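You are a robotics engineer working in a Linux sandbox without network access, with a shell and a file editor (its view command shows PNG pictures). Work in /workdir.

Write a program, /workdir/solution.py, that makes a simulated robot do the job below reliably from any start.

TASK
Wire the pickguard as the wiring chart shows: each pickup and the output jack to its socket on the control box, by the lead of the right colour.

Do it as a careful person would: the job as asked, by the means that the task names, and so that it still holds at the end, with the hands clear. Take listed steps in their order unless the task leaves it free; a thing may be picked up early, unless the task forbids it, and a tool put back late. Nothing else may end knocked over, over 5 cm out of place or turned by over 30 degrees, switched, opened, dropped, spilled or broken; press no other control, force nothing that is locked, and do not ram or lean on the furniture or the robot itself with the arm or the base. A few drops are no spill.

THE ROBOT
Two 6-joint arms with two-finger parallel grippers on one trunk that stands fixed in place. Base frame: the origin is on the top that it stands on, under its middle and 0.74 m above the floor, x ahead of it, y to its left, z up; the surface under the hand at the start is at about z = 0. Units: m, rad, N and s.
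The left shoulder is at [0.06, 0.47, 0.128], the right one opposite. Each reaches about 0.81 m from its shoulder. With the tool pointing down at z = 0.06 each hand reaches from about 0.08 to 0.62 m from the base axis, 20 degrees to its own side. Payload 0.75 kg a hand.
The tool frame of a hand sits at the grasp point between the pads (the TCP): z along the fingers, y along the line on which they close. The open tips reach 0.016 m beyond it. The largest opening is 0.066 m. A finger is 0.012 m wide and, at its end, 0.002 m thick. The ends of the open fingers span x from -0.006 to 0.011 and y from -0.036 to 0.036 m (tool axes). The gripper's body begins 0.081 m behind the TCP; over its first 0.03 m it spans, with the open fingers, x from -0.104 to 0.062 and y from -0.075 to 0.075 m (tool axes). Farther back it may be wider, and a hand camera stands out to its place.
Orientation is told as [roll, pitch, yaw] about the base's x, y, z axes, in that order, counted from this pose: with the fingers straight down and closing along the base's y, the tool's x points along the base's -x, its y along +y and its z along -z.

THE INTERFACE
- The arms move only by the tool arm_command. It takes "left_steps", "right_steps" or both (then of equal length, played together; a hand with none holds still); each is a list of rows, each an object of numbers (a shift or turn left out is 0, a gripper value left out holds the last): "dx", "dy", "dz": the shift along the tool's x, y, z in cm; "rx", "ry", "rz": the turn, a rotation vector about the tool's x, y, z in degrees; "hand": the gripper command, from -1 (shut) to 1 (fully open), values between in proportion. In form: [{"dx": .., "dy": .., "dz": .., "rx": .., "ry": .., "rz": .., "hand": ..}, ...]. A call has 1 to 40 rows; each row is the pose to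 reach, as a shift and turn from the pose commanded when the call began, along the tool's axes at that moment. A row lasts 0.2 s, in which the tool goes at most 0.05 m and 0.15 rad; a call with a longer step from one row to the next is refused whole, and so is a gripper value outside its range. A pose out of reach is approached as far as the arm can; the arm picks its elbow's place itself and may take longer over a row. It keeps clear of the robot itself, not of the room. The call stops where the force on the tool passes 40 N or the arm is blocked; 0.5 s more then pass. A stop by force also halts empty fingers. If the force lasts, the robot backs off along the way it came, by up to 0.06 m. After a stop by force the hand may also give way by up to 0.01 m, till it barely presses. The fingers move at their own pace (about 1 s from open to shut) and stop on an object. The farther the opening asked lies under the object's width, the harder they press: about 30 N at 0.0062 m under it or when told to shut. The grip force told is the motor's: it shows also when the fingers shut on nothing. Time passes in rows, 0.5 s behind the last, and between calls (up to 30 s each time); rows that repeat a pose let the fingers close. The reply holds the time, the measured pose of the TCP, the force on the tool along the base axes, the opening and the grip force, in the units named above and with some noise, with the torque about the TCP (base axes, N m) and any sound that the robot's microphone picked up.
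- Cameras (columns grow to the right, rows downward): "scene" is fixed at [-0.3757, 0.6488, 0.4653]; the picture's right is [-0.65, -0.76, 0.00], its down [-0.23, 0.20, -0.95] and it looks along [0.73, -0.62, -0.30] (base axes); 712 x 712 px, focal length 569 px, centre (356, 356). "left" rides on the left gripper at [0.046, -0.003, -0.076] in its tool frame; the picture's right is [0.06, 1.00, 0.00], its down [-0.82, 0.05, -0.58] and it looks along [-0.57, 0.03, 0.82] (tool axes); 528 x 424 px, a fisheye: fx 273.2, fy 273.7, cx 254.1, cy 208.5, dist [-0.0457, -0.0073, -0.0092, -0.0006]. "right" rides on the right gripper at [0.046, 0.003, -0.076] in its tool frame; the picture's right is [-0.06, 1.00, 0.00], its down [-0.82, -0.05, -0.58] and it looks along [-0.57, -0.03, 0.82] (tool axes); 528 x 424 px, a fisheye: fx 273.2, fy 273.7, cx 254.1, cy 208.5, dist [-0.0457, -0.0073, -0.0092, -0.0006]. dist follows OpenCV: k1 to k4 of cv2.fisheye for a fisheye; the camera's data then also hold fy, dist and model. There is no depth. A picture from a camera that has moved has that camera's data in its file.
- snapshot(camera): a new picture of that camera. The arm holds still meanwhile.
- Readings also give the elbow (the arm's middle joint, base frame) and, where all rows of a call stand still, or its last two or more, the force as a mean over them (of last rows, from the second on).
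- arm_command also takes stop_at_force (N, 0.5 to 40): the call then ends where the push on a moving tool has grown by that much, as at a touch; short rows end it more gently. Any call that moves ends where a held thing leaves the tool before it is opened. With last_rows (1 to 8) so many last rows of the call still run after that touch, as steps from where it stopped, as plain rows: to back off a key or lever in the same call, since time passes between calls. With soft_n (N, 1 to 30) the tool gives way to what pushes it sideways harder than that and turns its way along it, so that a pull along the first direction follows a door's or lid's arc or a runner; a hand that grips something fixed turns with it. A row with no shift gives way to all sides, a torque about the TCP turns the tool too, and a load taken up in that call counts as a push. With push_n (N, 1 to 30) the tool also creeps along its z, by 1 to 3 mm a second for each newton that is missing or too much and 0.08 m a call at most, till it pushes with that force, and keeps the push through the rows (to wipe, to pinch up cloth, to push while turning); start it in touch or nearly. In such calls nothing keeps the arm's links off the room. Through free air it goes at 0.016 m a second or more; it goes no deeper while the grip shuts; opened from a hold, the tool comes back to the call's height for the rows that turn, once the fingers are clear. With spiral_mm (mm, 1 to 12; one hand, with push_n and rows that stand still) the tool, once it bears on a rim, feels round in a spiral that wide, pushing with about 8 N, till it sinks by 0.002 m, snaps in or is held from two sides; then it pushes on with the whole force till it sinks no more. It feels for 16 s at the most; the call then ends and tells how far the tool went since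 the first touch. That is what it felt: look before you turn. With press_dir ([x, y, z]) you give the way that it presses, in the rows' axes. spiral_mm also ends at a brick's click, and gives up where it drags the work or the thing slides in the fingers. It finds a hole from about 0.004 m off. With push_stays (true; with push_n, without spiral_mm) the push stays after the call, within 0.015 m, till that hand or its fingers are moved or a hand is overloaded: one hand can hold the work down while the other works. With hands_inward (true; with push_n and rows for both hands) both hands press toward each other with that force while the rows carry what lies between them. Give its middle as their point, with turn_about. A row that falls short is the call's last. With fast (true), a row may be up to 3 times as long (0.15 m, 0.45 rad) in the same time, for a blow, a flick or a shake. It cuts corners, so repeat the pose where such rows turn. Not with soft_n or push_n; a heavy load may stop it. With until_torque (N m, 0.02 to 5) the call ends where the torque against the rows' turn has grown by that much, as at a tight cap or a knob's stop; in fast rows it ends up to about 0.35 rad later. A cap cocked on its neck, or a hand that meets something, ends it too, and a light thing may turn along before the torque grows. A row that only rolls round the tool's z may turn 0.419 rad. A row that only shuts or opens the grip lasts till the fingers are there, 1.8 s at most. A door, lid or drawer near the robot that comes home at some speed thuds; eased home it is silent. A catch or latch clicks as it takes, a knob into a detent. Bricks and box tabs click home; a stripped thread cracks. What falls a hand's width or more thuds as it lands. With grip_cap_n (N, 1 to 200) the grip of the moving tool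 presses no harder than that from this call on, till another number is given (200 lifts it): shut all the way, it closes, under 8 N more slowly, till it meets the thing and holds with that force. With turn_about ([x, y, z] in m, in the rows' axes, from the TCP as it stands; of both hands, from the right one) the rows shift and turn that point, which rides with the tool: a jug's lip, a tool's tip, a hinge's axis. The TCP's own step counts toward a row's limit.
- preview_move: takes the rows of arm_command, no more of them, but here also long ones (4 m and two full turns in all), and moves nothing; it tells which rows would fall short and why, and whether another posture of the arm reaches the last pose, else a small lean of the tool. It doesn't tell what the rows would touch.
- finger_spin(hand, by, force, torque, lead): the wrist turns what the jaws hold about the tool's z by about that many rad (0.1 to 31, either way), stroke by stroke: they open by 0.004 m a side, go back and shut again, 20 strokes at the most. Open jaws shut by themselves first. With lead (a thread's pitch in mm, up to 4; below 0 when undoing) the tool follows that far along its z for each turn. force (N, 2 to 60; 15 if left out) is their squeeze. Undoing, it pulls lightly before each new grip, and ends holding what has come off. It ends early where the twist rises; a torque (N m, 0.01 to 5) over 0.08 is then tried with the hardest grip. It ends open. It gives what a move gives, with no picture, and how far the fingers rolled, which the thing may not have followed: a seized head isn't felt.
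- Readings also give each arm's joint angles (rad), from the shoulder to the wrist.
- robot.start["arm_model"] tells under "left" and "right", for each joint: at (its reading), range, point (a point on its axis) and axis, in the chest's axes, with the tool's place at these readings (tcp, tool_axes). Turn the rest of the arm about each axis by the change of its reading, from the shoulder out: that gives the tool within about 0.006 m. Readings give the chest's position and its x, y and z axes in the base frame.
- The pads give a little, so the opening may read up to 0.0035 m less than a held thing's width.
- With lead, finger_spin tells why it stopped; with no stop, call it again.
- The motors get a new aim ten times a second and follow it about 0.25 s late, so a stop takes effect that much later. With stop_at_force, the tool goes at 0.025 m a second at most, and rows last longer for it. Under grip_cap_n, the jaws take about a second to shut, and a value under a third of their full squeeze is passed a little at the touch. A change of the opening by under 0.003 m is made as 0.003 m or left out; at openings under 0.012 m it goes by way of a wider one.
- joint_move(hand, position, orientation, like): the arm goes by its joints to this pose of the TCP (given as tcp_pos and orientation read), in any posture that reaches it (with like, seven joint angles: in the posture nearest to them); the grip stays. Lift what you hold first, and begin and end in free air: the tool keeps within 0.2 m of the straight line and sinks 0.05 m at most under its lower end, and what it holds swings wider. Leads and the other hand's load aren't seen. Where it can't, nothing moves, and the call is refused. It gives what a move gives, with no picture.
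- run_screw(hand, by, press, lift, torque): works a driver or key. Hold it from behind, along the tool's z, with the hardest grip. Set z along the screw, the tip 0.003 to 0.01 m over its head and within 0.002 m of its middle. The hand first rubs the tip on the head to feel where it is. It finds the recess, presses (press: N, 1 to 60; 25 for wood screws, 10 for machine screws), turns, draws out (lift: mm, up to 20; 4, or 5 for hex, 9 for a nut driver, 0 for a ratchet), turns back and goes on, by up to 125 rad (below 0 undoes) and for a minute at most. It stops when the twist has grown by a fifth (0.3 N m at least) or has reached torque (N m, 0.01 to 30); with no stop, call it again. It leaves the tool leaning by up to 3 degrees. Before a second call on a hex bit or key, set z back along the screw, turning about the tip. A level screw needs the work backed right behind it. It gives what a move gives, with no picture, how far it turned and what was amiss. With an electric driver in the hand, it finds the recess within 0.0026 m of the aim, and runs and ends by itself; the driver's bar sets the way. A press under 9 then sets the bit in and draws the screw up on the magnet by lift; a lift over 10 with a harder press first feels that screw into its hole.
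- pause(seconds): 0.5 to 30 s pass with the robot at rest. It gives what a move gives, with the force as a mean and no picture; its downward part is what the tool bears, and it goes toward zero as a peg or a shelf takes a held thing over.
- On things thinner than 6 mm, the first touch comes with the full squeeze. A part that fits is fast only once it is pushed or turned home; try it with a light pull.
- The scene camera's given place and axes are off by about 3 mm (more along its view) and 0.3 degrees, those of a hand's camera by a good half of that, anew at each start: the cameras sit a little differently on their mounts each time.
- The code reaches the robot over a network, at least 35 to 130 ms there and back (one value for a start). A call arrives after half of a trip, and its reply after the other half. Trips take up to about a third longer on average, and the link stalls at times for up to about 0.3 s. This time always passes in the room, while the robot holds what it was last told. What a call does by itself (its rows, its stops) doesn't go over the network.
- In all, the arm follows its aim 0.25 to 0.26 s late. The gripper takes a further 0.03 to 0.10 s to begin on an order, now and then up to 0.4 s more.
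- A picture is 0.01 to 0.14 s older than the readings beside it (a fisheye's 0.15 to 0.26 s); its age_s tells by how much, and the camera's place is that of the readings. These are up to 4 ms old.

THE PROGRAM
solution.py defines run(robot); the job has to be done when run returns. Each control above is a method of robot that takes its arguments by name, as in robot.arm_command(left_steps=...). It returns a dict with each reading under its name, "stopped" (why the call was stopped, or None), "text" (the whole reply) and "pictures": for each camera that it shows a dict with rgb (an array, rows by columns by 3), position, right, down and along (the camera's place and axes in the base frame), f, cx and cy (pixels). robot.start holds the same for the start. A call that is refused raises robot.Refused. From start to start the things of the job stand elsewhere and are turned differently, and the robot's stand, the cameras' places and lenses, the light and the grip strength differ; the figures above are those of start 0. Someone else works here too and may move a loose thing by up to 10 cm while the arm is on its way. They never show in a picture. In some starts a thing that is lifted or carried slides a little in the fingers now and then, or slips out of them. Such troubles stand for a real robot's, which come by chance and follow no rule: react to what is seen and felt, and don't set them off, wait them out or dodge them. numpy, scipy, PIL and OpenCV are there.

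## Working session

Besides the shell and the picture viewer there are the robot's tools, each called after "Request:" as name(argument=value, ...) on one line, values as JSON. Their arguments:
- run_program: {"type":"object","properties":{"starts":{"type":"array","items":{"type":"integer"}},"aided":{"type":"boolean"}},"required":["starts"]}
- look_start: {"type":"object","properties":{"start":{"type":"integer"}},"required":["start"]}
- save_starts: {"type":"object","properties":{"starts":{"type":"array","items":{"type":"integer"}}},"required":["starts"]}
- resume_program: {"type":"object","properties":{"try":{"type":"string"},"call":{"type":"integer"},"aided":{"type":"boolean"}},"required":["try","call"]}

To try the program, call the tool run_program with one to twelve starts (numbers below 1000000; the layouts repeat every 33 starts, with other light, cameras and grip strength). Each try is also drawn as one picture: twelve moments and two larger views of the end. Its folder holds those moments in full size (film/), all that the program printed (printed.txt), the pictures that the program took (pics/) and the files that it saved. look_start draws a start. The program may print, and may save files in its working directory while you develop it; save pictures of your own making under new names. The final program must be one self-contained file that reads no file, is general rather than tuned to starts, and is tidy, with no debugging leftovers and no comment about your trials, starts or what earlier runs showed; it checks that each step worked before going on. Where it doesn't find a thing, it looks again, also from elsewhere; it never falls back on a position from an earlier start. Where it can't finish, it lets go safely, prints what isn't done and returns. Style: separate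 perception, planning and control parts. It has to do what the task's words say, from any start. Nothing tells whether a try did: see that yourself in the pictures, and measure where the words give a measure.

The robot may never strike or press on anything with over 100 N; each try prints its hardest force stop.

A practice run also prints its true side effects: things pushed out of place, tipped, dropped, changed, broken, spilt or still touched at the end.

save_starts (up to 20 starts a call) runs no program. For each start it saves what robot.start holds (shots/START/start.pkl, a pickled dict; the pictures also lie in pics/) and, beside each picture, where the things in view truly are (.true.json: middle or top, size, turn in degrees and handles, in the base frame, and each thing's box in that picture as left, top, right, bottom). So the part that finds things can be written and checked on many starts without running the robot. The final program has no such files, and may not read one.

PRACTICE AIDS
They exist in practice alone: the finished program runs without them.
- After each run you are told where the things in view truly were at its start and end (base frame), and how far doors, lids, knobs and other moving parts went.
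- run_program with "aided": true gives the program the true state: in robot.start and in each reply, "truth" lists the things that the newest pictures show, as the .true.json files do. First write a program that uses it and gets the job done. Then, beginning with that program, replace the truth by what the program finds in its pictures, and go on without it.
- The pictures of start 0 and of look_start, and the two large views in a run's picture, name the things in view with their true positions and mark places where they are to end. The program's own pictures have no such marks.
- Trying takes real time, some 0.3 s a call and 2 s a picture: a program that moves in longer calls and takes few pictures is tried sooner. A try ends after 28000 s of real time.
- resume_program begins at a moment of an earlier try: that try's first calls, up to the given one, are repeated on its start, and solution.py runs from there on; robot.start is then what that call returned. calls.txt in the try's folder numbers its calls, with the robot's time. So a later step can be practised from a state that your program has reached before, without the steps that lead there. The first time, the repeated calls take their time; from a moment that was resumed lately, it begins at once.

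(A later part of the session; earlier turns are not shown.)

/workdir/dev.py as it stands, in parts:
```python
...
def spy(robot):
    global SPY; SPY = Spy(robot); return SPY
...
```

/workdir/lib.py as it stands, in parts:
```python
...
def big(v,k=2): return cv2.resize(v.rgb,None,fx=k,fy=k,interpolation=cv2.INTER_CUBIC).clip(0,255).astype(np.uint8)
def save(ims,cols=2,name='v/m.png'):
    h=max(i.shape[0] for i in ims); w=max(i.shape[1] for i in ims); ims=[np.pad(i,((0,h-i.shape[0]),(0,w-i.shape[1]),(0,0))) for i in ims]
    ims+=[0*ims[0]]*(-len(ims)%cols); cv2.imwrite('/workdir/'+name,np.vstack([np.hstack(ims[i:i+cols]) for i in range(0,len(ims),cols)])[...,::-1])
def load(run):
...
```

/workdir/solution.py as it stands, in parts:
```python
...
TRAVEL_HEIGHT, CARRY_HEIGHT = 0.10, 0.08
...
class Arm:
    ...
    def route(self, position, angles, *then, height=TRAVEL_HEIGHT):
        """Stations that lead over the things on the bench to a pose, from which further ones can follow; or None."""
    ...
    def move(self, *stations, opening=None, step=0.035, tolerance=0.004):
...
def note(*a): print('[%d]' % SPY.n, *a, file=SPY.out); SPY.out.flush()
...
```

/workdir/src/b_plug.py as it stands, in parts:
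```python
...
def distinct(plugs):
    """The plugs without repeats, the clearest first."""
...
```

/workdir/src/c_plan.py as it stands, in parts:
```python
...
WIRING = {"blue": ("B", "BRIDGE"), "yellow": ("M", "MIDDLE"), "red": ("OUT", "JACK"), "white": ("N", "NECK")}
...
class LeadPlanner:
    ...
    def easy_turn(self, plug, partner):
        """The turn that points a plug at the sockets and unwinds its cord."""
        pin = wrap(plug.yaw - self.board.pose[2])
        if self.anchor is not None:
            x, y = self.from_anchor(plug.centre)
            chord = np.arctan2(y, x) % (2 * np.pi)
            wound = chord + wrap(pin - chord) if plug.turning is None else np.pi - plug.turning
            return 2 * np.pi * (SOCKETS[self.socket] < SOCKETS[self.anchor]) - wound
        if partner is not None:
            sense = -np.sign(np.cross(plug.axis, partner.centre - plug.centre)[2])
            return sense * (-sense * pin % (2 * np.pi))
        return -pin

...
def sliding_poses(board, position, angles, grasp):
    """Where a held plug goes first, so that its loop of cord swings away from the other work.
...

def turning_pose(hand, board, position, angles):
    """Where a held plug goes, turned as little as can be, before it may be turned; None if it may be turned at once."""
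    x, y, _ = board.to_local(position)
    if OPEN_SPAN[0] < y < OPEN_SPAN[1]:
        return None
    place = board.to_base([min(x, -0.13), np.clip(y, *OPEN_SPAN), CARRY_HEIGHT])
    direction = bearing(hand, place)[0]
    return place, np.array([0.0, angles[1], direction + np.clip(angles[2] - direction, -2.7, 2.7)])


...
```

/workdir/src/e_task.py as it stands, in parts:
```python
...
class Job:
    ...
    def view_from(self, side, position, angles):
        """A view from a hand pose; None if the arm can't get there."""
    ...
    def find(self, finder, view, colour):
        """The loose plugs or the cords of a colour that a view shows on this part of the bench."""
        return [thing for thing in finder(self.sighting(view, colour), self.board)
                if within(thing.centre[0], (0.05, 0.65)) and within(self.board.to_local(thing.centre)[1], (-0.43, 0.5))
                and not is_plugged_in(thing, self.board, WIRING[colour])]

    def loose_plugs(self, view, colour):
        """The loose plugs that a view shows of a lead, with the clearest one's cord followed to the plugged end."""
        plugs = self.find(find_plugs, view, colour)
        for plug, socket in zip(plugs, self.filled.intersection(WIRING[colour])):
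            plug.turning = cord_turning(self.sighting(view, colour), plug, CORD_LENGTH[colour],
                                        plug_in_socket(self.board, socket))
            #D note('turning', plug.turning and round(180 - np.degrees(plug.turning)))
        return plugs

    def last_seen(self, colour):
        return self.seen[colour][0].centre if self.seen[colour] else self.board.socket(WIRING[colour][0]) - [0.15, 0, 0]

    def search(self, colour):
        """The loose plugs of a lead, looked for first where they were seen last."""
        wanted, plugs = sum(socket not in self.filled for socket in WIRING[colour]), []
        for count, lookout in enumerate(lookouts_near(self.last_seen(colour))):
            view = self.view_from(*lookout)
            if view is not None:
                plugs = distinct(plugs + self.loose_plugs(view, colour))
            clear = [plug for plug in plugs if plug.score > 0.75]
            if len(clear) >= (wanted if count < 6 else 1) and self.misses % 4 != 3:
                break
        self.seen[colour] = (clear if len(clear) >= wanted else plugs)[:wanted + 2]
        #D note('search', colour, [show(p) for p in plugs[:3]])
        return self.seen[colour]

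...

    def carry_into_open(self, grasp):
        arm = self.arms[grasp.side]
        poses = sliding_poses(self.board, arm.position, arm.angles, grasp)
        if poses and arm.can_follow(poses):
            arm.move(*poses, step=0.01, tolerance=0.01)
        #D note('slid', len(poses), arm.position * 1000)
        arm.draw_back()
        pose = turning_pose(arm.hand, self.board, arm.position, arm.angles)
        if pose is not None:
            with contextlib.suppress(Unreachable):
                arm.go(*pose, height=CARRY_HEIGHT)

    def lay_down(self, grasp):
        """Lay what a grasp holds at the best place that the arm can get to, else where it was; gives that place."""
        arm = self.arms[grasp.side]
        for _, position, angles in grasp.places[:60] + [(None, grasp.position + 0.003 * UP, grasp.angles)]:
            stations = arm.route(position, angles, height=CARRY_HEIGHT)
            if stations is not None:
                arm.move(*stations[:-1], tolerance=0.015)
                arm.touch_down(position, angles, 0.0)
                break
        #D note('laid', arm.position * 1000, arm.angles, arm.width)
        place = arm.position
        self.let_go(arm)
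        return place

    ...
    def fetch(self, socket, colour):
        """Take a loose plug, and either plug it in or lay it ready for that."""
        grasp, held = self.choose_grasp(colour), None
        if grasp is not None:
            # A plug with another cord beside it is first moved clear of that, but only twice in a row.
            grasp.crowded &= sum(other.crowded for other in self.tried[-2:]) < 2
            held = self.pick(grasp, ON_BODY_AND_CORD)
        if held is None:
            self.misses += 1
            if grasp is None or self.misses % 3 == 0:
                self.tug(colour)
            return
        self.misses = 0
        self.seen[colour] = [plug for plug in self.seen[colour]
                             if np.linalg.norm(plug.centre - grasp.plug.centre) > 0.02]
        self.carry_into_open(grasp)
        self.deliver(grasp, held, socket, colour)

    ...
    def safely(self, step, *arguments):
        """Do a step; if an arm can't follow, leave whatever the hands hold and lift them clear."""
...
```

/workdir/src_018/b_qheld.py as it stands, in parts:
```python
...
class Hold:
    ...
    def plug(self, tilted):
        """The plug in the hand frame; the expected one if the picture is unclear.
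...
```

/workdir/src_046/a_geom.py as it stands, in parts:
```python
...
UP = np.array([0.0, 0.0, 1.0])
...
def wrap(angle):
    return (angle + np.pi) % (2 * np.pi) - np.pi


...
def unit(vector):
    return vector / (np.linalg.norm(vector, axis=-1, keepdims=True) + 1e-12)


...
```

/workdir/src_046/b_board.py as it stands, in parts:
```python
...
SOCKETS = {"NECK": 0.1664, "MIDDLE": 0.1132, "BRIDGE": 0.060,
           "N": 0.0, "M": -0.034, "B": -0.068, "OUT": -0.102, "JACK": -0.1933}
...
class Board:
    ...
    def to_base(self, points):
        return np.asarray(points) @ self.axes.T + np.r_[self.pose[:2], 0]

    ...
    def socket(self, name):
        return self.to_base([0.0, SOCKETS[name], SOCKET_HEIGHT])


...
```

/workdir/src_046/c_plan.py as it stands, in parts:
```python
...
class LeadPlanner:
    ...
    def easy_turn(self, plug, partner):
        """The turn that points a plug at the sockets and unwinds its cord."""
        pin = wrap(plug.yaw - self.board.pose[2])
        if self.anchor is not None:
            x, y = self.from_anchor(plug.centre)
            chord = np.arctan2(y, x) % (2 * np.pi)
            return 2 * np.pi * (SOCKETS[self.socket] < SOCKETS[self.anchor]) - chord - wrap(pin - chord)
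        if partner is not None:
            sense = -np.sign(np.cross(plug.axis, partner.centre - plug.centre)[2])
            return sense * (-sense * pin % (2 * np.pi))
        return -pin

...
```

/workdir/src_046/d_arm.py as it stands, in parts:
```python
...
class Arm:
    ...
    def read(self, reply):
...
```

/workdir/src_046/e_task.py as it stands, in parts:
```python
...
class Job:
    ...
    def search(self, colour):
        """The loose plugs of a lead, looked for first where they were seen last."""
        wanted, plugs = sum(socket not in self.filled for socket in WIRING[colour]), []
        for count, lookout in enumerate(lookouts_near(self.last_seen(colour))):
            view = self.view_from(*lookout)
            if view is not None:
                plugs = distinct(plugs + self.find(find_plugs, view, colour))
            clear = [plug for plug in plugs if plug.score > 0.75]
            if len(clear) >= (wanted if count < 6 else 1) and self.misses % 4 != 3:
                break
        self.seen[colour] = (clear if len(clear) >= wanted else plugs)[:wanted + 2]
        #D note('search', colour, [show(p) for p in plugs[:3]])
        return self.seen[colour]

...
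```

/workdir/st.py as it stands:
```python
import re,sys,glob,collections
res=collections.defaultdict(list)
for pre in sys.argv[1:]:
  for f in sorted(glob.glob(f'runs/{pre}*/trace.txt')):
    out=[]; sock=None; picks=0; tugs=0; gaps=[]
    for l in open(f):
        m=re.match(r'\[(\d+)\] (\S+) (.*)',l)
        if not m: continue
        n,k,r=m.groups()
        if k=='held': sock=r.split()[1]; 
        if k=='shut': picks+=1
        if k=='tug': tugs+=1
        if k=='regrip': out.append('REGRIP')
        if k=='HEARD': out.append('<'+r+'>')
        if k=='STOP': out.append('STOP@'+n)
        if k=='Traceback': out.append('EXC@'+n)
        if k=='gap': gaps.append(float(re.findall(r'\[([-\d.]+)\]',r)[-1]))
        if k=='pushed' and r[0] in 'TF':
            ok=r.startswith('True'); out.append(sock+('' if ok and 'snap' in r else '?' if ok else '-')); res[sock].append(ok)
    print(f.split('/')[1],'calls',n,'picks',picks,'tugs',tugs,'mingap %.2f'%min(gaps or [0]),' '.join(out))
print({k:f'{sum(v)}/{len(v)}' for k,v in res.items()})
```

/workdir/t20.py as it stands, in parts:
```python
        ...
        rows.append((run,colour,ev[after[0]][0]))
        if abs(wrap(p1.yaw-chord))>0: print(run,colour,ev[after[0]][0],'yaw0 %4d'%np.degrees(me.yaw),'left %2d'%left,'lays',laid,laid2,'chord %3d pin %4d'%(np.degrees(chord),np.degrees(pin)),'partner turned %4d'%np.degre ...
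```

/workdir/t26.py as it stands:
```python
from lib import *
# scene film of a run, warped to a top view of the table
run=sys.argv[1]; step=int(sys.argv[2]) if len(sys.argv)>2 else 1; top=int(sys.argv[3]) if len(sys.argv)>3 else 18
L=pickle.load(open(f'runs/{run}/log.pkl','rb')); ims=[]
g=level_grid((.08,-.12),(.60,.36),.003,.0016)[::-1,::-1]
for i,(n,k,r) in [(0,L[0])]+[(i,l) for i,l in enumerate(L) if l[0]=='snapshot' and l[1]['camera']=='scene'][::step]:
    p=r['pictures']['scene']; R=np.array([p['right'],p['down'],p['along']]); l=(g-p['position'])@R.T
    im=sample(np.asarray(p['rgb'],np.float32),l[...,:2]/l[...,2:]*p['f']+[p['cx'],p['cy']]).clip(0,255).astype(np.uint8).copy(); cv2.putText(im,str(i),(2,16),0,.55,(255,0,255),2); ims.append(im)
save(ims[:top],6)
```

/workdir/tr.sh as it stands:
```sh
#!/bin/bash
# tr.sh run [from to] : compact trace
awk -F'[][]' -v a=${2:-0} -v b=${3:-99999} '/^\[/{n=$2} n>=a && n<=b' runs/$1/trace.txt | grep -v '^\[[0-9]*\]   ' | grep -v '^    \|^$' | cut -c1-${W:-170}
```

Request:
run_program(starts=[266,299,238,248,268,246], aided=true)

```text
start 266: the program ran to its end; ended at 774 s after 872 calls; force stops 0; side effects: none; picture: runs/048_start266/film.png
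truly, at the start (base frame, m): white lead middle [0.266, 0.059, 0.002]; white plug middle [0.167, 0.023, 0.005], turned 83.0 degrees; white plug middle [0.172, 0.065, 0.005], turned 83.0 degrees; yellow lead middle [0.2, -0.143, 0.002]; yellow plug middle [0.206, -0.05, 0.005], turned -17.0 degrees; yellow plug middle [0.246, -0.063, 0.005], turned -17.0 degrees; blue lead middle [0.228, -0.375, 0.002]; blue plug middle [0.249, -0.297, 0.005], turned -30.0 degrees; blue plug middle [0.286, -0.318, 0.005], turned -30.0 degrees; red lead middle [0.481, -0.466, 0.002]; red plug middle [0.413, -0.5, 0.005], turned 100.0 degrees; red plug middle [0.405, -0.458, 0.005], turned 100.0 degrees; long tone bar middle [0.315, 0.37, 0.007], turned 0.0 degrees; bridge plate middle [0.435, 0.31, 0.01], turned 0.0 degrees; plate rest middle [0.435, 0.31, 0.004], turned -90.0 degrees; short tone bar middle [0.305, 0.33, 0.006], turned 0.0 degrees
truly, at the end (base frame, m): white lead middle [0.326, -0.077, 0.026]; white plug middle [0.393, 0.0, 0.038], turned 90.0 degrees; white plug middle [0.394, -0.166, 0.039], turned -90.0 degrees; yellow lead middle [0.312, -0.127, 0.02]; yellow plug middle [0.393, -0.053, 0.038], turned -90.0 degrees; yellow plug middle [0.394, -0.2, 0.039], turned -90.0 degrees; blue lead middle [0.373, -0.154, 0.035]; blue plug middle [0.394, -0.106, 0.039], turned -90.0 degrees; blue plug middle [0.394, -0.234, 0.038], turned -90.0 degrees; red lead middle [0.33, -0.303, 0.023]; red plug middle [0.394, -0.268, 0.039], turned -90.0 degrees; red plug middle [0.394, -0.36, 0.039], turned -91.0 degrees; long tone bar middle [0.315, 0.37, 0.007], turned 0.0 degrees; short tone bar middle [0.305, 0.33, 0.006], turned 0.0 degrees; finger brace middle [0.29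, 0.29, 0.005], turned 0.0 degrees; finger brace middle [0.295, 0.255, 0.005], turned -2.0 degrees
All four leads are plugged in as the chart shows.
VERDICT ok snaps 8

start 299: the program ran to its end; ended at 664 s after 753 calls; force stops 0; side effects: none; picture: runs/048_start299/film.png
truly, at the start (base frame, m): white lead middle [0.266, 0.059, 0.002]; white plug middle [0.167, 0.023, 0.005], turned 83.0 degrees; white plug middle [0.172, 0.065, 0.005], turned 83.0 degrees; yellow lead middle [0.2, -0.143, 0.002]; yellow plug middle [0.206, -0.05, 0.005], turned -17.0 degrees; yellow plug middle [0.246, -0.063, 0.005], turned -17.0 degrees; blue lead middle [0.228, -0.375, 0.002]; blue plug middle [0.249, -0.297, 0.005], turned -30.0 degrees; blue plug middle [0.286, -0.318, 0.005], turned -30.0 degrees; red lead middle [0.481, -0.466, 0.002]; red plug middle [0.413, -0.5, 0.005], turned 100.0 degrees; red plug middle [0.405, -0.458, 0.005], turned 100.0 degrees; long tone bar middle [0.315, 0.37, 0.007], turned 0.0 degrees; bridge plate middle [0.435, 0.31, 0.01], turned 0.0 degrees; plate rest middle [0.435, 0.31, 0.004], turned -90.0 degrees; short tone bar middle [0.305, 0.33, 0.006], turned 0.0 degrees
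truly, at the end (base frame, m): white lead middle [0.327, -0.076, 0.026]; white plug middle [0.393, 0.0, 0.039], turned 90.0 degrees; white plug middle [0.394, -0.166, 0.039], turned -90.0 degrees; yellow lead middle [0.313, -0.126, 0.021]; yellow plug middle [0.393, -0.053, 0.038], turned -90.0 degrees; yellow plug middle [0.394, -0.2, 0.039], turned -90.0 degrees; blue lead middle [0.356, -0.163, 0.033]; blue plug middle [0.394, -0.106, 0.039], turned -90.0 degrees; blue plug middle [0.394, -0.234, 0.038], turned -90.0 degrees; red lead middle [0.33, -0.304, 0.021]; red plug middle [0.394, -0.268, 0.039], turned -90.0 degrees; red plug middle [0.394, -0.36, 0.039], turned -90.0 degrees; long tone bar middle [0.315, 0.37, 0.007], turned 0.0 degrees; short tone bar middle [0.305, 0.33, 0.006], turned 0.0 degrees; finger brace middle [0.29, 0.29, 0.005], turned 0.0 degrees; finger brace middle [0.295, 0.255, 0.005], turned -2.0 degrees
All four leads are plugged in as the chart shows.
VERDICT ok snaps 8

start 238: the program ran to its end; ended at 699 s after 792 calls; force stops 0; side effects: none; picture: runs/048_start238/film.png
truly, at the start (base frame, m): white lead middle [0.241, 0.059, 0.002]; white plug middle [0.169, -0.014, 0.005], turned 123.0 degrees; white plug middle [0.146, 0.021, 0.005], turned 123.0 degrees; yellow lead middle [0.296, -0.193, 0.002]; yellow plug middle [0.242, -0.121, 0.005], turned 32.0 degrees; yellow plug middle [0.277, -0.099, 0.005], turned 32.0 degrees; blue lead middle [0.223, -0.319, 0.002]; blue plug middle [0.198, -0.242, 0.005], turned 3.0 degrees; blue plug middle [0.24, -0.24, 0.005], turned 3.0 degrees; red lead middle [0.317, -0.508, 0.002]; red plug middle [0.242, -0.522, 0.005], turned 84.0 degrees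; red plug middle [0.246, -0.48, 0.005], turned 84.0 degrees; bracing leaflet middle [0.633, 0.545, 0.133], turned -90.0 degrees; long tone bar middle [0.315, 0.32, 0.007], turned 0.0 degrees; bridge plate middle [0.435, 0.26, 0.01], turned 0.0 degrees; short tone bar middle [0.305, 0.28, 0.006], turned 0.0 degrees
truly, at the end (base frame, m): white lead middle [0.341, -0.129, 0.04]; white plug middle [0.393, -0.05, 0.038], turned 89.0 degrees; white plug middle [0.394, -0.216, 0.038], turned -90.0 degrees; yellow lead middle [0.319, -0.176, 0.028]; yellow plug middle [0.394, -0.103, 0.039], turned -90.0 degrees; yellow plug middle [0.394, -0.25, 0.039], turned -90.0 degrees; blue lead middle [0.325, -0.223, 0.02]; blue plug middle [0.394, -0.156, 0.039], turned -90.0 degrees; blue plug middle [0.394, -0.284, 0.038], turned -90.0 degrees; red lead middle [0.327, -0.361, 0.03]; red plug middle [0.394, -0.318, 0.039], turned -90.0 degrees; red plug middle [0.394, -0.41, 0.038], turned -89.0 degrees; long tone bar middle [0.315, 0.32, 0.007], turned 0.0 degrees; short tone bar middle [0.305, 0.28, 0.006], turned 0.0 degrees; finger brace middle [0.29, 0.24, 0.005], turned 0.0 degrees; finger brace middle [0.295, 0.205, 0.005], turned -2.0 degrees
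All four leads are plugged in as the chart shows.
VERDICT ok snaps 8

start 248: the program ran to its end; ended at 748 s after 862 calls; force stops 0; side effects: none; picture: runs/048_start248/film.png
truly, at the start (base frame, m): white lead middle [0.387, 0.22, 0.002]; white plug middle [0.311, 0.149, 0.005], turned 121.0 degrees; white plug middle [0.29, 0.186, 0.005], turned 121.0 degrees; yellow lead middle [0.268, -0.081, 0.002]; yellow plug middle [0.248, 0.01, 0.005], turned -1.0 degrees; yellow plug middle [0.29, 0.009, 0.005], turned -1.0 degrees; blue lead middle [0.289, -0.237, 0.002]; blue plug middle [0.243, -0.17, 0.005], turned 20.0 degrees; blue plug middle [0.283, -0.156, 0.005], turned 20.0 degrees; red lead middle [0.434, -0.472, 0.002]; red plug middle [0.366, -0.504, 0.005], turned 99.0 degrees; red plug middle [0.359, -0.462, 0.005], turned 99.0 degrees; long tone bar middle [0.315, 0.37, 0.007], turned 0.0 degrees; bridge plate middle [0.435, 0.31, 0.01], turned 0.0 degrees; short tone bar middle [0.305, 0.33, 0.006], turned 0.0 degrees; plate rest middle [0.435, 0.31, 0.004], turned -90.0 degrees
truly, at the end (base frame, m): white lead middle [0.315, -0.081, 0.031]; white plug middle [0.393, 0.0, 0.039], turned 90.0 degrees; white plug middle [0.394, -0.166, 0.039], turned -90.0 degrees; yellow lead middle [0.313, -0.128, 0.02]; yellow plug middle [0.393, -0.053, 0.039], turned -90.0 degrees; yellow plug middle [0.394, -0.2, 0.039], turned -90.0 degrees; blue lead middle [0.325, -0.172, 0.022]; blue plug middle [0.394, -0.106, 0.039], turned -90.0 degrees; blue plug middle [0.394, -0.234, 0.038], turned -90.0 degrees; red lead middle [0.325, -0.31, 0.03]; red plug middle [0.394, -0.268, 0.039], turned -90.0 degrees; red plug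 middle [0.394, -0.36, 0.039], turned -91.0 degrees; long tone bar middle [0.315, 0.37, 0.007], turned 0.0 degrees; short tone bar middle [0.305, 0.33, 0.006], turned 0.0 degrees; finger brace middle [0.29, 0.29, 0.005], turned 0.0 degrees; finger brace middle [0.295, 0.255, 0.005], turned -2.0 degrees
All four leads are plugged in as the chart shows.
VERDICT ok snaps 8

start 268: the program ran to its end; ended at 645 s after 725 calls; force stops 0; side effects: none; picture: runs/048_start268/film.png
truly, at the start (base frame, m): white lead middle [0.248, 0.055, 0.002]; white plug middle [0.164, -0.004, 0.005], turned 113.0 degrees; white plug middle [0.147, 0.034, 0.005], turned 113.0 degrees; yellow lead middle [0.247, -0.165, 0.002]; yellow plug middle [0.246, -0.074, 0.005], turned -22.0 degrees; yellow plug middle [0.285, -0.089, 0.005], turned -22.0 degrees; blue lead middle [0.21, -0.302, 0.002]; blue plug middle [0.198, -0.222, 0.005], turned -6.0 degrees; blue plug middle [0.24, -0.226, 0.005], turned -6.0 degrees; red lead middle [0.347, -0.399, 0.004]; red plug middle [0.296, -0.42, 0.005], turned 123.0 degrees; red plug middle [0.272, -0.385, 0.005], turned 123.0 degrees; long tone bar middle [0.315, 0.37, 0.007], turned 0.0 degrees; bridge plate middle [0.435, 0.31, 0.01], turned 0.0 degrees; plate rest middle [0.435, 0.31, 0.004], turned -90.0 degrees; short tone bar middle [0.305, 0.33, 0.006], turned 0.0 degrees
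truly, at the end (base frame, m): white lead middle [0.326, -0.079, 0.031]; white plug middle [0.393, 0.0, 0.038], turned 89.0 degrees; white plug middle [0.394, -0.166, 0.038], turned -90.0 degrees; yellow lead middle [0.314, -0.131, 0.019]; yellow plug middle [0.394, -0.053, 0.038], turned -90.0 degrees; yellow plug middle [0.394, -0.2, 0.038], turned -90.0 degrees; blue lead middle [0.325, -0.173, 0.02]; blue plug middle [0.393, -0.106, 0.038], turned -90.0 degrees; blue plug middle [0.394, -0.234, 0.038], turned -90.0 degrees; red lead middle [0.332, -0.297, 0.036]; red plug middle [0.394, -0.36, 0.038], turned -90.0 degrees; long tone bar middle [0.315, 0.37, 0.007], turned 0.0 degrees; short tone bar middle [0.305, 0.33, 0.006], turned 0.0 degrees; finger brace middle [0.29, 0.29, 0.005], turned 0.0 degrees; finger brace middle [0.295, 0.255, 0.005], turned -2.0 degrees; bridge plate middle [0.435, 0.31, 0.01], turned 0.0 degrees
All four leads are plugged in as the chart shows.
VERDICT ok snaps 8

start 246: the program ran to its end; ended at 762 s after 838 calls; force stops 0; side effects: none; picture: runs/048_start246/film.png
truly, at the start (base frame, m): white lead middle [0.289, 0.138, 0.002]; white plug middle [0.195, 0.097, 0.005], turned 102.0 degrees; white plug middle [0.186, 0.138, 0.005], turned 102.0 degrees; yellow lead middle [0.206, -0.067, 0.002]; yellow plug middle [0.171, 0.019, 0.005], turned 9.0 degrees; yellow plug middle [0.212, 0.026, 0.005], turned 9.0 degrees; blue lead middle [0.291, -0.4, 0.002]; blue plug middle [0.254, -0.328, 0.005], turned 12.0 degrees; blue plug middle [0.296, -0.319, 0.005], turned 12.0 degrees; red lead middle [0.376, -0.416, 0.003]; red plug middle [0.322, -0.462, 0.005], turned 124.0 degrees; red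 plug middle [0.299, -0.428, 0.005], turned 122.0 degrees; long tone bar middle [0.315, 0.37, 0.007], turned 0.0 degrees; bridge plate middle [0.435, 0.31, 0.01], turned 0.0 degrees; plate rest middle [0.435, 0.31, 0.004], turned -90.0 degrees; short tone bar middle [0.305, 0.33, 0.006], turned 0.0 degrees
truly, at the end (base frame, m): white lead middle [0.362, -0.091, 0.037]; white plug middle [0.393, 0.0, 0.038], turned 90.0 degrees; white plug middle [0.394, -0.166, 0.039], turned -90.0 degrees; yellow lead middle [0.313, -0.127, 0.02]; yellow plug middle [0.393, -0.053, 0.039], turned -90.0 degrees; yellow plug middle [0.393, -0.2, 0.038], turned -90.0 degrees; blue lead middle [0.325, -0.171, 0.021]; blue plug middle [0.393, -0.106, 0.038], turned -90.0 degrees; blue plug middle [0.393, -0.234, 0.039], turned -90.0 degrees; red lead middle [0.325, -0.306, 0.031]; red plug middle [0.394, -0.268, 0.039], turned -90.0 degrees; red plug middle [0.393, -0.36, 0.039], turned -90.0 degrees; long tone bar middle [0.315, 0.37, 0.007], turned 0.0 degrees; short tone bar middle [0.305, 0.33, 0.006], turned 0.0 degrees; finger brace middle [0.29, 0.29, 0.005], turned 0.0 degrees; finger brace middle [0.295, 0.255, 0.005], turned -2.0 degrees
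All four leads are plugged in as the chart shows.
VERDICT ok snaps 8
```

```bash
cd /workdir && python3 st.py 048; ./tr.sh 048_start266 130 300 | grep -v "cord \|pushed\|glide" | cut -c1-150 | head -24; ./tr.sh 048_start299 130 260 | grep -v "cord \|pushed\|glide" | cut -c1-150 | head -14; cat > pv2.py <<'E'
from lib import *
import sys,re
# pv2 run:n ... : pictures of several runs
ims=[]; cache={}
for a in sys.argv[2:]:
    run,n=a.split(':'); V=cache.setdefault(run,None) or load(run)[2]; cache[run]=V
    v=min(V,key=lambda v:abs(v.n-int(n))); im=(255*(big(v,1)/255.)**.8).astype(np.uint8)[:370,30:500].copy(); cv2.putText(im,run[9:]+' '+str(v.n),(4,22),0,.8,(255,0,255),2); ims.append(im)
save(ims,int(sys.argv[1]))
E
```

```text
048_start238 calls 790 picks 9 tugs 0 mingap 0.97 B- B BRIDGE- BRIDGE M MIDDLE- MIDDLE OUT JACK REGRIP N NECK
048_start246 calls 836 picks 9 tugs 0 mingap 0.87 B BRIDGE M REGRIP MIDDLE- MIDDLE- MIDDLE- MIDDLE OUT JACK N NECK
048_start248 calls 860 picks 11 tugs 0 mingap 0.90 B BRIDGE M MIDDLE OUT JACK N? REGRIP NECK
048_start266 calls 870 picks 10 tugs 0 mingap 0.73 B BRIDGE- BRIDGE? REGRIP M MIDDLE REGRIP OUT JACK N NECK
048_start268 calls 723 picks 8 tugs 0 mingap 0.71 B BRIDGE M MIDDLE- MIDDLE- MIDDLE OUT JACK N- N NECK
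048_start299 calls 751 picks 9 tugs 0 mingap 0.92 B BRIDGE M MIDDLE REGRIP OUT JACK N NECK
{'B': '6/7', 'BRIDGE': '6/8', 'M': '6/6', 'MIDDLE': '6/12', 'OUT': '6/6', 'JACK': '6/6', 'N': '6/7', 'NECK': '6/6'}
[147] gap B [-0.52  0.19 -4.9 ] [1.]
[151] turning -126
[151] search blue ['(276.5 -282.6 5.0 y234 p0.0 s0.95)']
[164] inspect 3 (276.9 -282.1 6.0 y234 p-0.5 s0.97) TRUE [ 276. -282.    5.] y234 t90
[164] grasp right True 0 [0.   0.   0.95] 0.0 0.022 0.0 False cost 1.58 blocked 0.00
[178] down [  0.09  -0.31 -10.58] [-2.4, -4.1, 7.8]
[179] shut 0.009 (0.1 0.0 -10.2 y0 p0.1 s0.00)
[180] slid 0 [ 275.09 -278.32   26.56]
[194] laid [ 221.52 -210.35   18.83] [-0.    0.    3.14] 0.009
[201] turning 340
[201] search blue ['(227.3 -216.4 5.0 y339 p0.0 s0.92)', '(274.1 -212.7 5.0 y141 p0.0 s0.60)']
[214] inspect 3 (228.6 -216.6 8.0 y339 p-5.4 s0.91) TRUE [ 231. -215.    5.] y-21 t90
[214] grasp right False 0 [ 0.    0.   -0.37] 0.0 0.018 -0.003 False cost -0.21 blocked 0.00
[227] down [ -1.28   1.65 -11.12] [2.6, 4.9, 4.6]
[228] shut 0.009 (-1.3 0.0 -10.2 y0 p-0.0 s0.00)
[229] slid 0 [ 226.48 -223.38   26.62]
[235] held blue BRIDGE 0.009 (-1.3 0.0 -10.2 y0 p-0.0 s0.00) (0.9 -0.4 -13.8 y0 p-0.0 s0.86) hand [ 344.76 -107.18   50.24] TRUE [ 347. -105.   39.] y
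[294] gap BRIDGE [  6.61   0.57 -22.34] [0.91]
[147] gap B [-0.55  0.36 -4.88] [1.]
[151] turning -117
[151] search blue ['(288.8 -285.1 5.0 y243 p0.0 s0.97)']
[164] inspect 3 (288.6 -285.5 5.8 y242 p-2.3 s0.99) TRUE [ 288. -285.    5.] y243 t90
[164] grasp right False 0 [ 0.    0.   -2.06] 0.0 0.022 0.0 False cost -0.77 blocked 0.00
[177] down [ -0.43  -0.56 -10.51] [-0.7, -0.1, -0.2]
[178] shut 0.009 (-0.4 0.0 -10.2 y0 p0.1 s0.00)
[179] slid 0 [ 288.73 -286.27   26.82]
[185] held blue BRIDGE 0.009 (-0.4 0.0 -10.2 y0 p0.1 s0.00) (0.5 0.4 -10.2 y0 p0.1 s0.90) hand [ 342.   -107.5    48.79] TRUE [ 345. -104.   38.] y-1 
[215] gap BRIDGE [-0.21  0.25  7.42] [0.99]
[219] search yellow ['(244.7 -67.9 5.0 y74 p0.0 s0.97)', '(204.8 -55.0 5.0 y74 p0.0 s0.91)']
[232] inspect 3 (245.0 -67.2 6.4 y73 p-0.7 s1.00) TRUE [246. -63.   5.] y73 t90
[232] grasp right False 0 [0.   0.   1.28] 0.0 0.022 0.0 False cost -0.94 blocked 0.00
[243] down [  0.02  -0.73 -11.07] [1.5, 3.7, 0.9]
```

```bash
cd /workdir && python3 pv2.py 4 048_start266:151 048_start266:201 048_start266:294 048_start266:850 048_start299:151 048_start299:185 048_start299:215 048_start299:730
```

```text
(no output)
```

View /workdir/v/m.png

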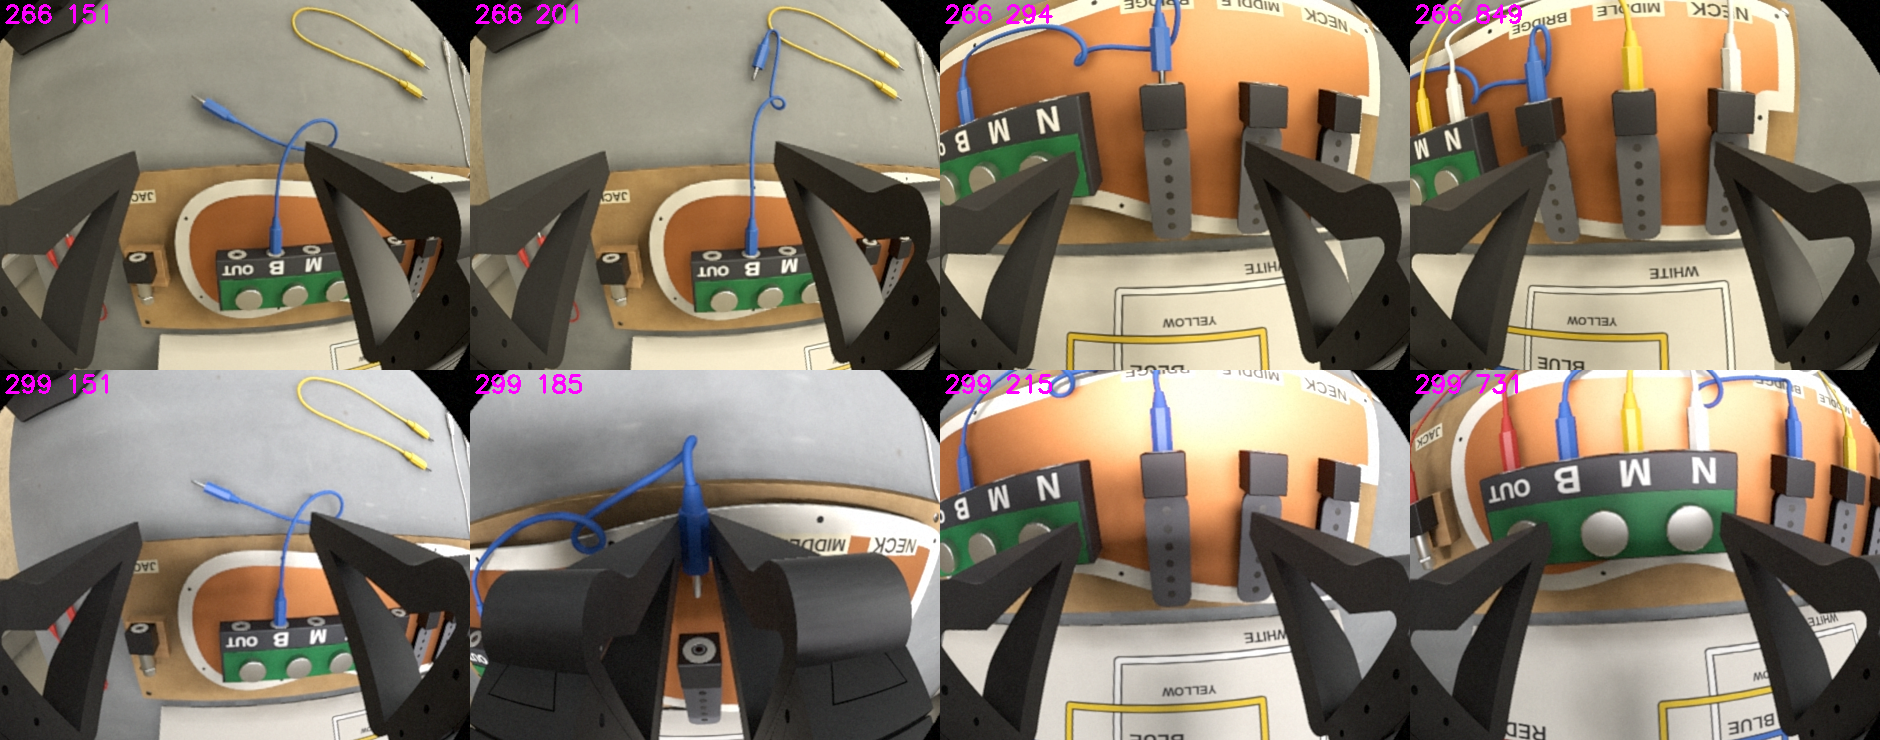

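```bash
cd /workdir && cp src_046/b_plug.py src/b_plug.py && python3 - <<'E'
p='/workdir/src/c_plan.py'; s=open(p).read()
s=s.replace('''            wound = chord + wrap(pin - chord) if plug.turning is None else np.pi - plug.turning
            return 2 * np.pi * (SOCKETS[self.socket] < SOCKETS[self.anchor]) - wound
''','''            return 2 * np.pi * (SOCKETS[self.socket] < SOCKETS[self.anchor]) - chord - wrap(pin - chord)
''')
open(p,'w').write(s)
p='/workdir/src/e_task.py'; s=open(p).read()
a=s.index('    def loose_plugs'); b=s.index('    def last_seen')
s=s[:a]+s[b:]
s=s.replace("plugs = distinct(plugs + self.loose_plugs(view, colour))","plugs = distinct(plugs + self.find(find_plugs, view, colour))")
open(p,'w').write(s)
E
diff -r src_046 src; grep -h " blue \| yellow " /tmp/t20.txt | cut -c10- | awk '{print $1%33,$2,"yaw",$5,"L",$7,"lays",$9,$10,"ch",$12,"pin",$14,"t",$17,"d",$19}' | grep blue | sort -n | awk '{printf "%s | ",$0; if (NR%2==0) print ""}'
```

```text
diff -r src_046/c_plan.py src/c_plan.py
182c182,183
<         """Places on the table before the board, each with a cost for its distance from the socket and other plugs."""
---
>         """Places on the table before the board, each with a cost for its distance from the socket and other leads."""
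>         leads = [other.at(np.linspace(-0.1, 0.0, 6)) for other in self.others]
187c188
<                               + sum(np.linalg.norm(place - other.centre) < 0.045 for other in self.others))
---
>                               + sum(np.linalg.norm(lead - place, axis=1).min() < 0.04 for lead in leads))
diff -r src_046/e_task.py src/e_task.py
12c12
< FOREMOST_GRIP = 0.0045  # ahead of the body's middle; fingers farther ahead meet the socket before the plug is home
---
> FOREMOST_GRIP = 0.0035  # ahead of the body's middle; fingers farther on may meet the socket before the plug is home
272c272,273
<                 arm.move(*stations, tolerance=0.003)
---
>                 arm.move(*stations[:-1], tolerance=0.015)
>                 arm.touch_down(position, angles, 0.0)
320c321,322
<                 self.seats[socket] = Seat(arm.clicks > clicks, hindered=held.centre[0] < -FOREMOST_GRIP)
---
>                 slipped = max(line.tip_of(arm)[0] - PIN_LENGTH, 0.0)
>                 self.seats[socket] = Seat(arm.clicks > clicks, hindered=slipped - held.centre[0] > FOREMOST_GRIP)
0 blue yaw 63 L 1 lays 0 0 ch 145 pin 94 t 31 d 141 | 1 blue yaw 110 L 1 lays 0 0 ch 196 pin 155 t 44 d 156 | 
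2 blue yaw 59 L 1 lays 0 2 ch 206 pin 233 t 173 d 100 | 2 blue yaw 59 L 1 lays 0 6 ch 224 pin 255 t -164 d 82 | 
3 blue yaw 106 L 1 lays 0 0 ch 186 pin 145 t 39 d 158 | 3 blue yaw 106 L 1 lays 0 0 ch 187 pin 146 t 39 d 158 | 
4 blue yaw 84 L 1 lays 0 0 ch 173 pin 133 t 47 d 163 | 4 blue yaw 84 L 1 lays 0 4 ch 173 pin 134 t 49 d 163 | 
5 blue yaw 75 L 1 lays 0 0 ch 156 pin 92 t 15 d 114 | 6 blue yaw 72 L 1 lays 0 0 ch 149 pin 97 t 26 d 141 | 
7 blue yaw 92 L 1 lays 0 0 ch 165 pin 123 t 30 d 168 | 8 blue yaw 123 L 1 lays 0 0 ch 159 pin 126 t 2 d 137 | 
9 blue yaw 124 L 1 lays 0 0 ch 197 pin 158 t 34 d 159 | 10 blue yaw 88 L 1 lays 0 0 ch 162 pin 122 t 34 d 168 | 
11 blue yaw 59 L 1 lays 0 0 ch 160 pin 110 t 49 d 142 | 12 blue yaw 92 L 1 lays 0 0 ch 174 pin 84 t -8 d 118 | 
13 blue yaw 106 L 1 lays 0 0 ch 180 pin 150 t 44 d 155 | 14 blue yaw 90 L 1 lays 0 0 ch 166 pin 77 t -13 d 120 | 
15 blue yaw 102 L 1 lays 0 0 ch 194 pin 146 t 44 d 163 | 16 blue yaw 66 L 1 lays 0 0 ch 159 pin 110 t 44 d 138 | 
17 blue yaw 111 L 1 lays 0 0 ch 151 pin 102 t -9 d 138 | 18 blue yaw 76 L 1 lays 0 1 ch 156 pin 108 t 31 d 150 | 
19 blue yaw 90 L 1 lays 0 0 ch 181 pin 136 t 46 d 149 | 20 blue yaw 63 L 1 lays 0 0 ch 170 pin 110 t 47 d 144 | 
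21 blue yaw 69 L 1 lays 0 0 ch 152 pin 93 t 24 d 124 | 22 blue yaw 82 L 1 lays 0 0 ch 156 pin 119 t 36 d 176 | 
23 blue yaw 128 L 1 lays 0 0 ch 166 pin 127 t 0 d 164 | 24 blue yaw 106 L 1 lays 0 0 ch 161 pin 116 t 9 d 152 | 
25 blue yaw 88 L 1 lays 0 0 ch 189 pin 133 t 49 d 152 | 26 blue yaw 76 L 1 lays 0 0 ch 156 pin 110 t 32 d 154 | 
27 blue yaw 98 L 1 lays 0 0 ch 155 pin 102 t 3 d 133 | 28 blue yaw 106 L 1 lays 0 0 ch 164 pin 130 t 22 d 180 | 
29 blue yaw 100 L 1 lays 0 0 ch 182 pin 103 t 0 d 120 | 30 blue yaw 98 L 1 lays 0 0 ch 181 pin 142 t 43 d 164 | 
31 blue yaw 79 L 1 lays 0 0 ch 168 pin 124 t 44 d 150 | 32 blue yaw 113 L 1 lays 0 0 ch 162 pin 88 t -26 d 126 | 
```

```bash
cd /workdir && python3 - <<'E'
s=open('t20.py').read()
s=s.replace("""        if abs(wrap(p1.yaw-chord))>0: print(""","""        way=B.socket(s1)-[.06,0,0]-me.centre; rel=np.degrees(wrap(np.arctan2(way[1],way[0])-me.yaw))*left
        if laid==0: print(int(run[9:])%33,colour[0],'rel %4d'%rel,'way %3d'%(1000*np.hypot(*way[:2])),'yaw %d'%np.degrees(me.yaw),'L%d'%left,'t %d'%np.degrees(wrap(p1.yaw-pa.yaw)),'d %d'%(1000*np.hypot(x,y)))
        if 0: print(""")
open('t26.py','w').write(s)
E
python3 t26.py 038 043 046 | sort -k4 -n | awk '$4>-50 || $4<-150{printf "%s | ",$0; if (++n%3==0) print ""}'
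```

```text
1 y rel -179 way 169 yaw 115 L1 t -5 d 187 | 31 y rel -179 way 270 yaw 122 L-1 t -18 d 234 | 18 y rel -167 way 217 yaw 122 L1 t -6 d 239 | 
12 y rel -166 way 182 yaw 126 L1 t -6 d 212 | 15 r rel -164 way 149 yaw 268 L-1 t -2 d 103 | 20 y rel -163 way 188 yaw 125 L1 t -2 d 219 | 
17 b rel -161 way  95 yaw 111 L1 t -9 d 138 | 32 y rel -161 way 217 yaw 113 L1 t 9 d 240 | 15 y rel -158 way 258 yaw 98 L1 t 9 d 231 | 
14 y rel -157 way 208 yaw 113 L1 t 11 d 242 | 29 y rel -156 way 119 yaw 88 L1 t -6 d 155 | 13 w rel -155 way 265 yaw 162 L-1 t -18 d 272 | 
30 y rel -151 way 217 yaw 93 L1 t 18 d 249 | 15 b rel  -40 way  98 yaw 102 L1 t 44 d 163 | 20 b rel  -39 way  83 yaw 63 L1 t 47 d 144 | 
22 r rel  -36 way 169 yaw 144 L1 t 128 d 199 | 25 b rel  -28 way  99 yaw 88 L1 t 49 d 152 | 2 b rel   -3 way 104 yaw 59 L1 t -164 d 82 | 
2 b rel   -3 way 104 yaw 59 L1 t 173 d 100 | 9 r rel   98 way 241 yaw 203 L-1 t 54 d 144 | 4 w rel  111 way 279 yaw 203 L1 t -44 d 248 | 
29 w rel  112 way 260 yaw 198 L1 t -27 d 231 | 12 r rel  124 way 241 yaw 198 L-1 t 42 d 167 | 8 r rel  128 way 162 yaw 206 L-1 t 88 d 98 | 
28 r rel  130 way 193 yaw 216 L-1 t 77 d 103 | 1 r rel  138 way 252 yaw 204 L-1 t 50 d 155 | 4 r rel  139 way 157 yaw 213 L-1 t 85 d 95 | 
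4 r rel  140 way 158 yaw 214 L-1 t 86 d 93 | 6 r rel  147 way 220 yaw 207 L-1 t 41 d 157 | 10 y rel  162 way 244 yaw 127 L1 t -22 d 225 | 
0 y rel  171 way 193 yaw 123 L1 t -9 d 193 | 7 y rel  171 way 162 yaw 121 L1 t -15 d 171 | 13 y rel  179 way 119 yaw 119 L1 t -27 d 145 | 
```

```bash
cd /workdir && python3 - <<'E'
p='/workdir/src/c_plan.py'; s=open(p).read()
s=s.replace('''def turning_pose(hand,''','''def spreading_poses(board, position, angles, grasp, socket):
    """Where a held plug goes first if its way leads straight on past its partner, which would loop the cord."""
    way = unit((board.to_base([-0.06, SOCKETS[socket], 0.0]) - position) * [1, 1, 0])
    if grasp.partner is None or not grasp.ready_to_insert or way @ grasp.plug.axis < 0.9:
        return []
    return [(position + 0.06 * unit(grasp.plug.centre - grasp.partner.centre) + 0.045 * UP, angles)]


def turning_pose(hand,''')
open(p,'w').write(s)
p='/workdir/src/e_task.py'; s=open(p).read()
s=s.replace('''    def carry_into_open(self, grasp):
        arm = self.arms[grasp.side]
        poses = sliding_poses(self.board, arm.position, arm.angles, grasp)
''','''    def carry_into_open(self, grasp, socket):
        arm = self.arms[grasp.side]
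        poses = (sliding_poses(self.board, arm.position, arm.angles, grasp)
                 or spreading_poses(self.board, arm.position, arm.angles, grasp, socket))
''').replace("self.carry_into_open(grasp)","self.carry_into_open(grasp, socket)")
open(p,'w').write(s)
E
cat > x/e11.py <<'E'
def _run(robot):
    job=Job(spy(robot)); job.safely(job.locate_board)
    for s in WIRING['blue']:
        for attempt in range(8):
            if job.safely(job.advance,s,'blue',attempt): break
    job.view_from('right',(0.31,-0.17,0.16),(0,0.3,0))
def verdict(): pass
E
sed -n 1,60p build.py | grep -n "argv\|_run" ; python3 build.py dev "$(cat x/e11.py)"
```

```text
3:if sys.argv[1]=='final': s=re.sub(r'^ *#D .*\n','',s,flags=re.M)
4:else: s=re.sub(r'^( *)#D ',r'\1',s,flags=re.M)+open('/workdir/dev.py').read()+'\n'.join(sys.argv[2:])+'\n'
```

Request:
run_program(starts=[266,233,134], aided=true)

```text
start 266: the program ran to its end; ended at 207 s after 220 calls; force stops 0; side effects: none; picture: runs/049_start266/film.png
truly, at the start (base frame, m): white lead middle [0.266, 0.059, 0.002]; white plug middle [0.167, 0.023, 0.005], turned 83.0 degrees; white plug middle [0.172, 0.065, 0.005], turned 83.0 degrees; yellow lead middle [0.2, -0.143, 0.002]; yellow plug middle [0.206, -0.05, 0.005], turned -17.0 degrees; yellow plug middle [0.246, -0.063, 0.005], turned -17.0 degrees; blue lead middle [0.228, -0.375, 0.002]; blue plug middle [0.249, -0.297, 0.005], turned -30.0 degrees; blue plug middle [0.286, -0.318, 0.005], turned -30.0 degrees; red lead middle [0.481, -0.466, 0.002]; red plug middle [0.413, -0.5, 0.005], turned 100.0 degrees; red plug middle [0.405, -0.458, 0.005], turned 100.0 degrees; long tone bar middle [0.315, 0.37, 0.007], turned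 0.0 degrees; bridge plate middle [0.435, 0.31, 0.01], turned 0.0 degrees; plate rest middle [0.435, 0.31, 0.004], turned -90.0 degrees; short tone bar middle [0.305, 0.33, 0.006], turned 0.0 degrees
truly, at the end (base frame, m): white lead middle [0.266, 0.059, 0.002]; white plug middle [0.167, 0.023, 0.005], turned 83.0 degrees; white plug middle [0.172, 0.065, 0.005], turned 83.0 degrees; yellow lead middle [0.2, -0.143, 0.002]; yellow plug middle [0.206, -0.05, 0.005], turned -17.0 degrees; yellow plug middle [0.246, -0.063, 0.005], turned -17.0 degrees; blue lead middle [0.324, -0.171, 0.022]; blue plug middle [0.394, -0.106, 0.038], turned -90.0 degrees; blue plug middle [0.394, -0.234, 0.038], turned -90.0 degrees; red lead middle [0.481, -0.466, 0.002]; red plug middle [0.413, -0.5, 0.005], turned 100.0 degrees; red plug middle [0.405, -0.458, 0.005], turned 100.0 degrees; long tone bar middle [0.315, 0.37, 0.007], turned 0.0 degrees; short tone bar middle [0.305, 0.33, 0.006], turned 0.0 degrees; finger brace middle [0.29, 0.29, 0.005], turned 0.0 degrees; finger brace middle [0.295, 0.255, 0.005], turned -2.0 degrees

start 233: the program ran to its end; ended at 204 s after 225 calls; force stops 0; side effects: none; picture: runs/049_start233/film.png
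truly, at the start (base frame, m): white lead middle [0.266, 0.059, 0.002]; white plug middle [0.167, 0.023, 0.005], turned 83.0 degrees; white plug middle [0.172, 0.065, 0.005], turned 83.0 degrees; yellow lead middle [0.2, -0.143, 0.002]; yellow plug middle [0.206, -0.05, 0.005], turned -17.0 degrees; yellow plug middle [0.246, -0.063, 0.005], turned -17.0 degrees; blue lead middle [0.228, -0.375, 0.002]; blue plug middle [0.249, -0.297, 0.005], turned -30.0 degrees; blue plug middle [0.286, -0.318, 0.005], turned -30.0 degrees; red lead middle [0.481, -0.466, 0.002]; red plug middle [0.413, -0.5, 0.005], turned 100.0 degrees; red plug middle [0.405, -0.458, 0.005], turned 100.0 degrees; long tone bar middle [0.315, 0.37, 0.007], turned 0.0 degrees; bridge plate middle [0.435, 0.31, 0.01], turned 0.0 degrees; plate rest middle [0.435, 0.31, 0.004], turned -90.0 degrees; short tone bar middle [0.305, 0.33, 0.006], turned 0.0 degrees
truly, at the end (base frame, m): white lead middle [0.266, 0.059, 0.002]; white plug middle [0.167, 0.023, 0.005], turned 83.0 degrees; white plug middle [0.172, 0.065, 0.005], turned 83.0 degrees; yellow lead middle [0.2, -0.143, 0.002]; yellow plug middle [0.206, -0.05, 0.005], turned -17.0 degrees; yellow plug middle [0.246, -0.063, 0.005], turned -17.0 degrees; blue lead middle [0.324, -0.17, 0.024]; blue plug middle [0.394, -0.106, 0.038], turned -90.0 degrees; blue plug middle [0.394, -0.234, 0.039], turned -90.0 degrees; red lead middle [0.481, -0.466, 0.002]; red plug middle [0.413, -0.5, 0.005], turned 100.0 degrees; red plug middle [0.405, -0.458, 0.005], turned 100.0 degrees; long tone bar middle [0.315, 0.37, 0.007], turned 0.0 degrees; short tone bar middle [0.305, 0.33, 0.006], turned 0.0 degrees; finger brace middle [0.29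, 0.29, 0.005], turned 0.0 degrees; finger brace middle [0.295, 0.255, 0.005], turned -2.0 degrees

start 134: the program ran to its end; ended at 199 s after 222 calls; force stops 0; side effects: none; picture: runs/049_start134/film.png
truly, at the start (base frame, m): white lead middle [0.266, 0.059, 0.002]; white plug middle [0.167, 0.023, 0.005], turned 83.0 degrees; white plug middle [0.172, 0.065, 0.005], turned 83.0 degrees; yellow lead middle [0.2, -0.143, 0.002]; yellow plug middle [0.206, -0.05, 0.005], turned -17.0 degrees; yellow plug middle [0.246, -0.063, 0.005], turned -17.0 degrees; blue lead middle [0.228, -0.375, 0.002]; blue plug middle [0.249, -0.297, 0.005], turned -30.0 degrees; blue plug middle [0.286, -0.318, 0.005], turned -30.0 degrees; red lead middle [0.481, -0.466, 0.002]; red plug middle [0.413, -0.5, 0.005], turned 100.0 degrees; red plug middle [0.405, -0.458, 0.005], turned 100.0 degrees; long tone bar middle [0.315, 0.37, 0.007], turned 0.0 degrees; bridge plate middle [0.435, 0.31, 0.01], turned 0.0 degrees; plate rest middle [0.435, 0.31, 0.004], turned -90.0 degrees; short tone bar middle [0.305, 0.33, 0.006], turned 0.0 degrees
truly, at the end (base frame, m): white lead middle [0.266, 0.059, 0.002]; white plug middle [0.167, 0.023, 0.005], turned 83.0 degrees; white plug middle [0.172, 0.065, 0.005], turned 83.0 degrees; yellow lead middle [0.2, -0.143, 0.002]; yellow plug middle [0.206, -0.05, 0.005], turned -17.0 degrees; yellow plug middle [0.246, -0.063, 0.005], turned -17.0 degrees; blue lead middle [0.324, -0.171, 0.023]; blue plug middle [0.394, -0.106, 0.038], turned -90.0 degrees; blue plug middle [0.394, -0.234, 0.038], turned -90.0 degrees; red lead middle [0.481, -0.466, 0.002]; red plug middle [0.413, -0.5, 0.005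], turned 100.0 degrees; red plug middle [0.405, -0.458, 0.005], turned 100.0 degrees; long tone bar middle [0.315, 0.37, 0.007], turned 0.0 degrees; short tone bar middle [0.305, 0.33, 0.006], turned 0.0 degrees; finger brace middle [0.29, 0.29, 0.005], turned 0.0 degrees; finger brace middle [0.295, 0.255, 0.005], turned -2.0 degrees
```

```bash
cd /workdir && python3 - <<'E'
p='/workdir/src/e_task.py'; s=open(p).read()
s=s.replace('''            stations = arm.route(position, angles, height=CARRY_HEIGHT)
            if stations is not None:
                arm.move(*stations[:-1], tolerance=0.015)
''','''            stations = arm.route(position + 0.03 * UP, angles, (position, angles), height=CARRY_HEIGHT)
            if stations is not None:
                arm.move(*stations, tolerance=0.015)
''')
open(p,'w').write(s)
E
python3 build.py final && python3 lint.py | grep -v 'unused local'; awk 'length>120' solution.py; wc -l solution.py; grep -c "#D\|note(" solution.py; cp solution.py final_050.py; cp -r src src_050
```

```text
unused globals []
unused attrs set()
1796 solution.py
0
```

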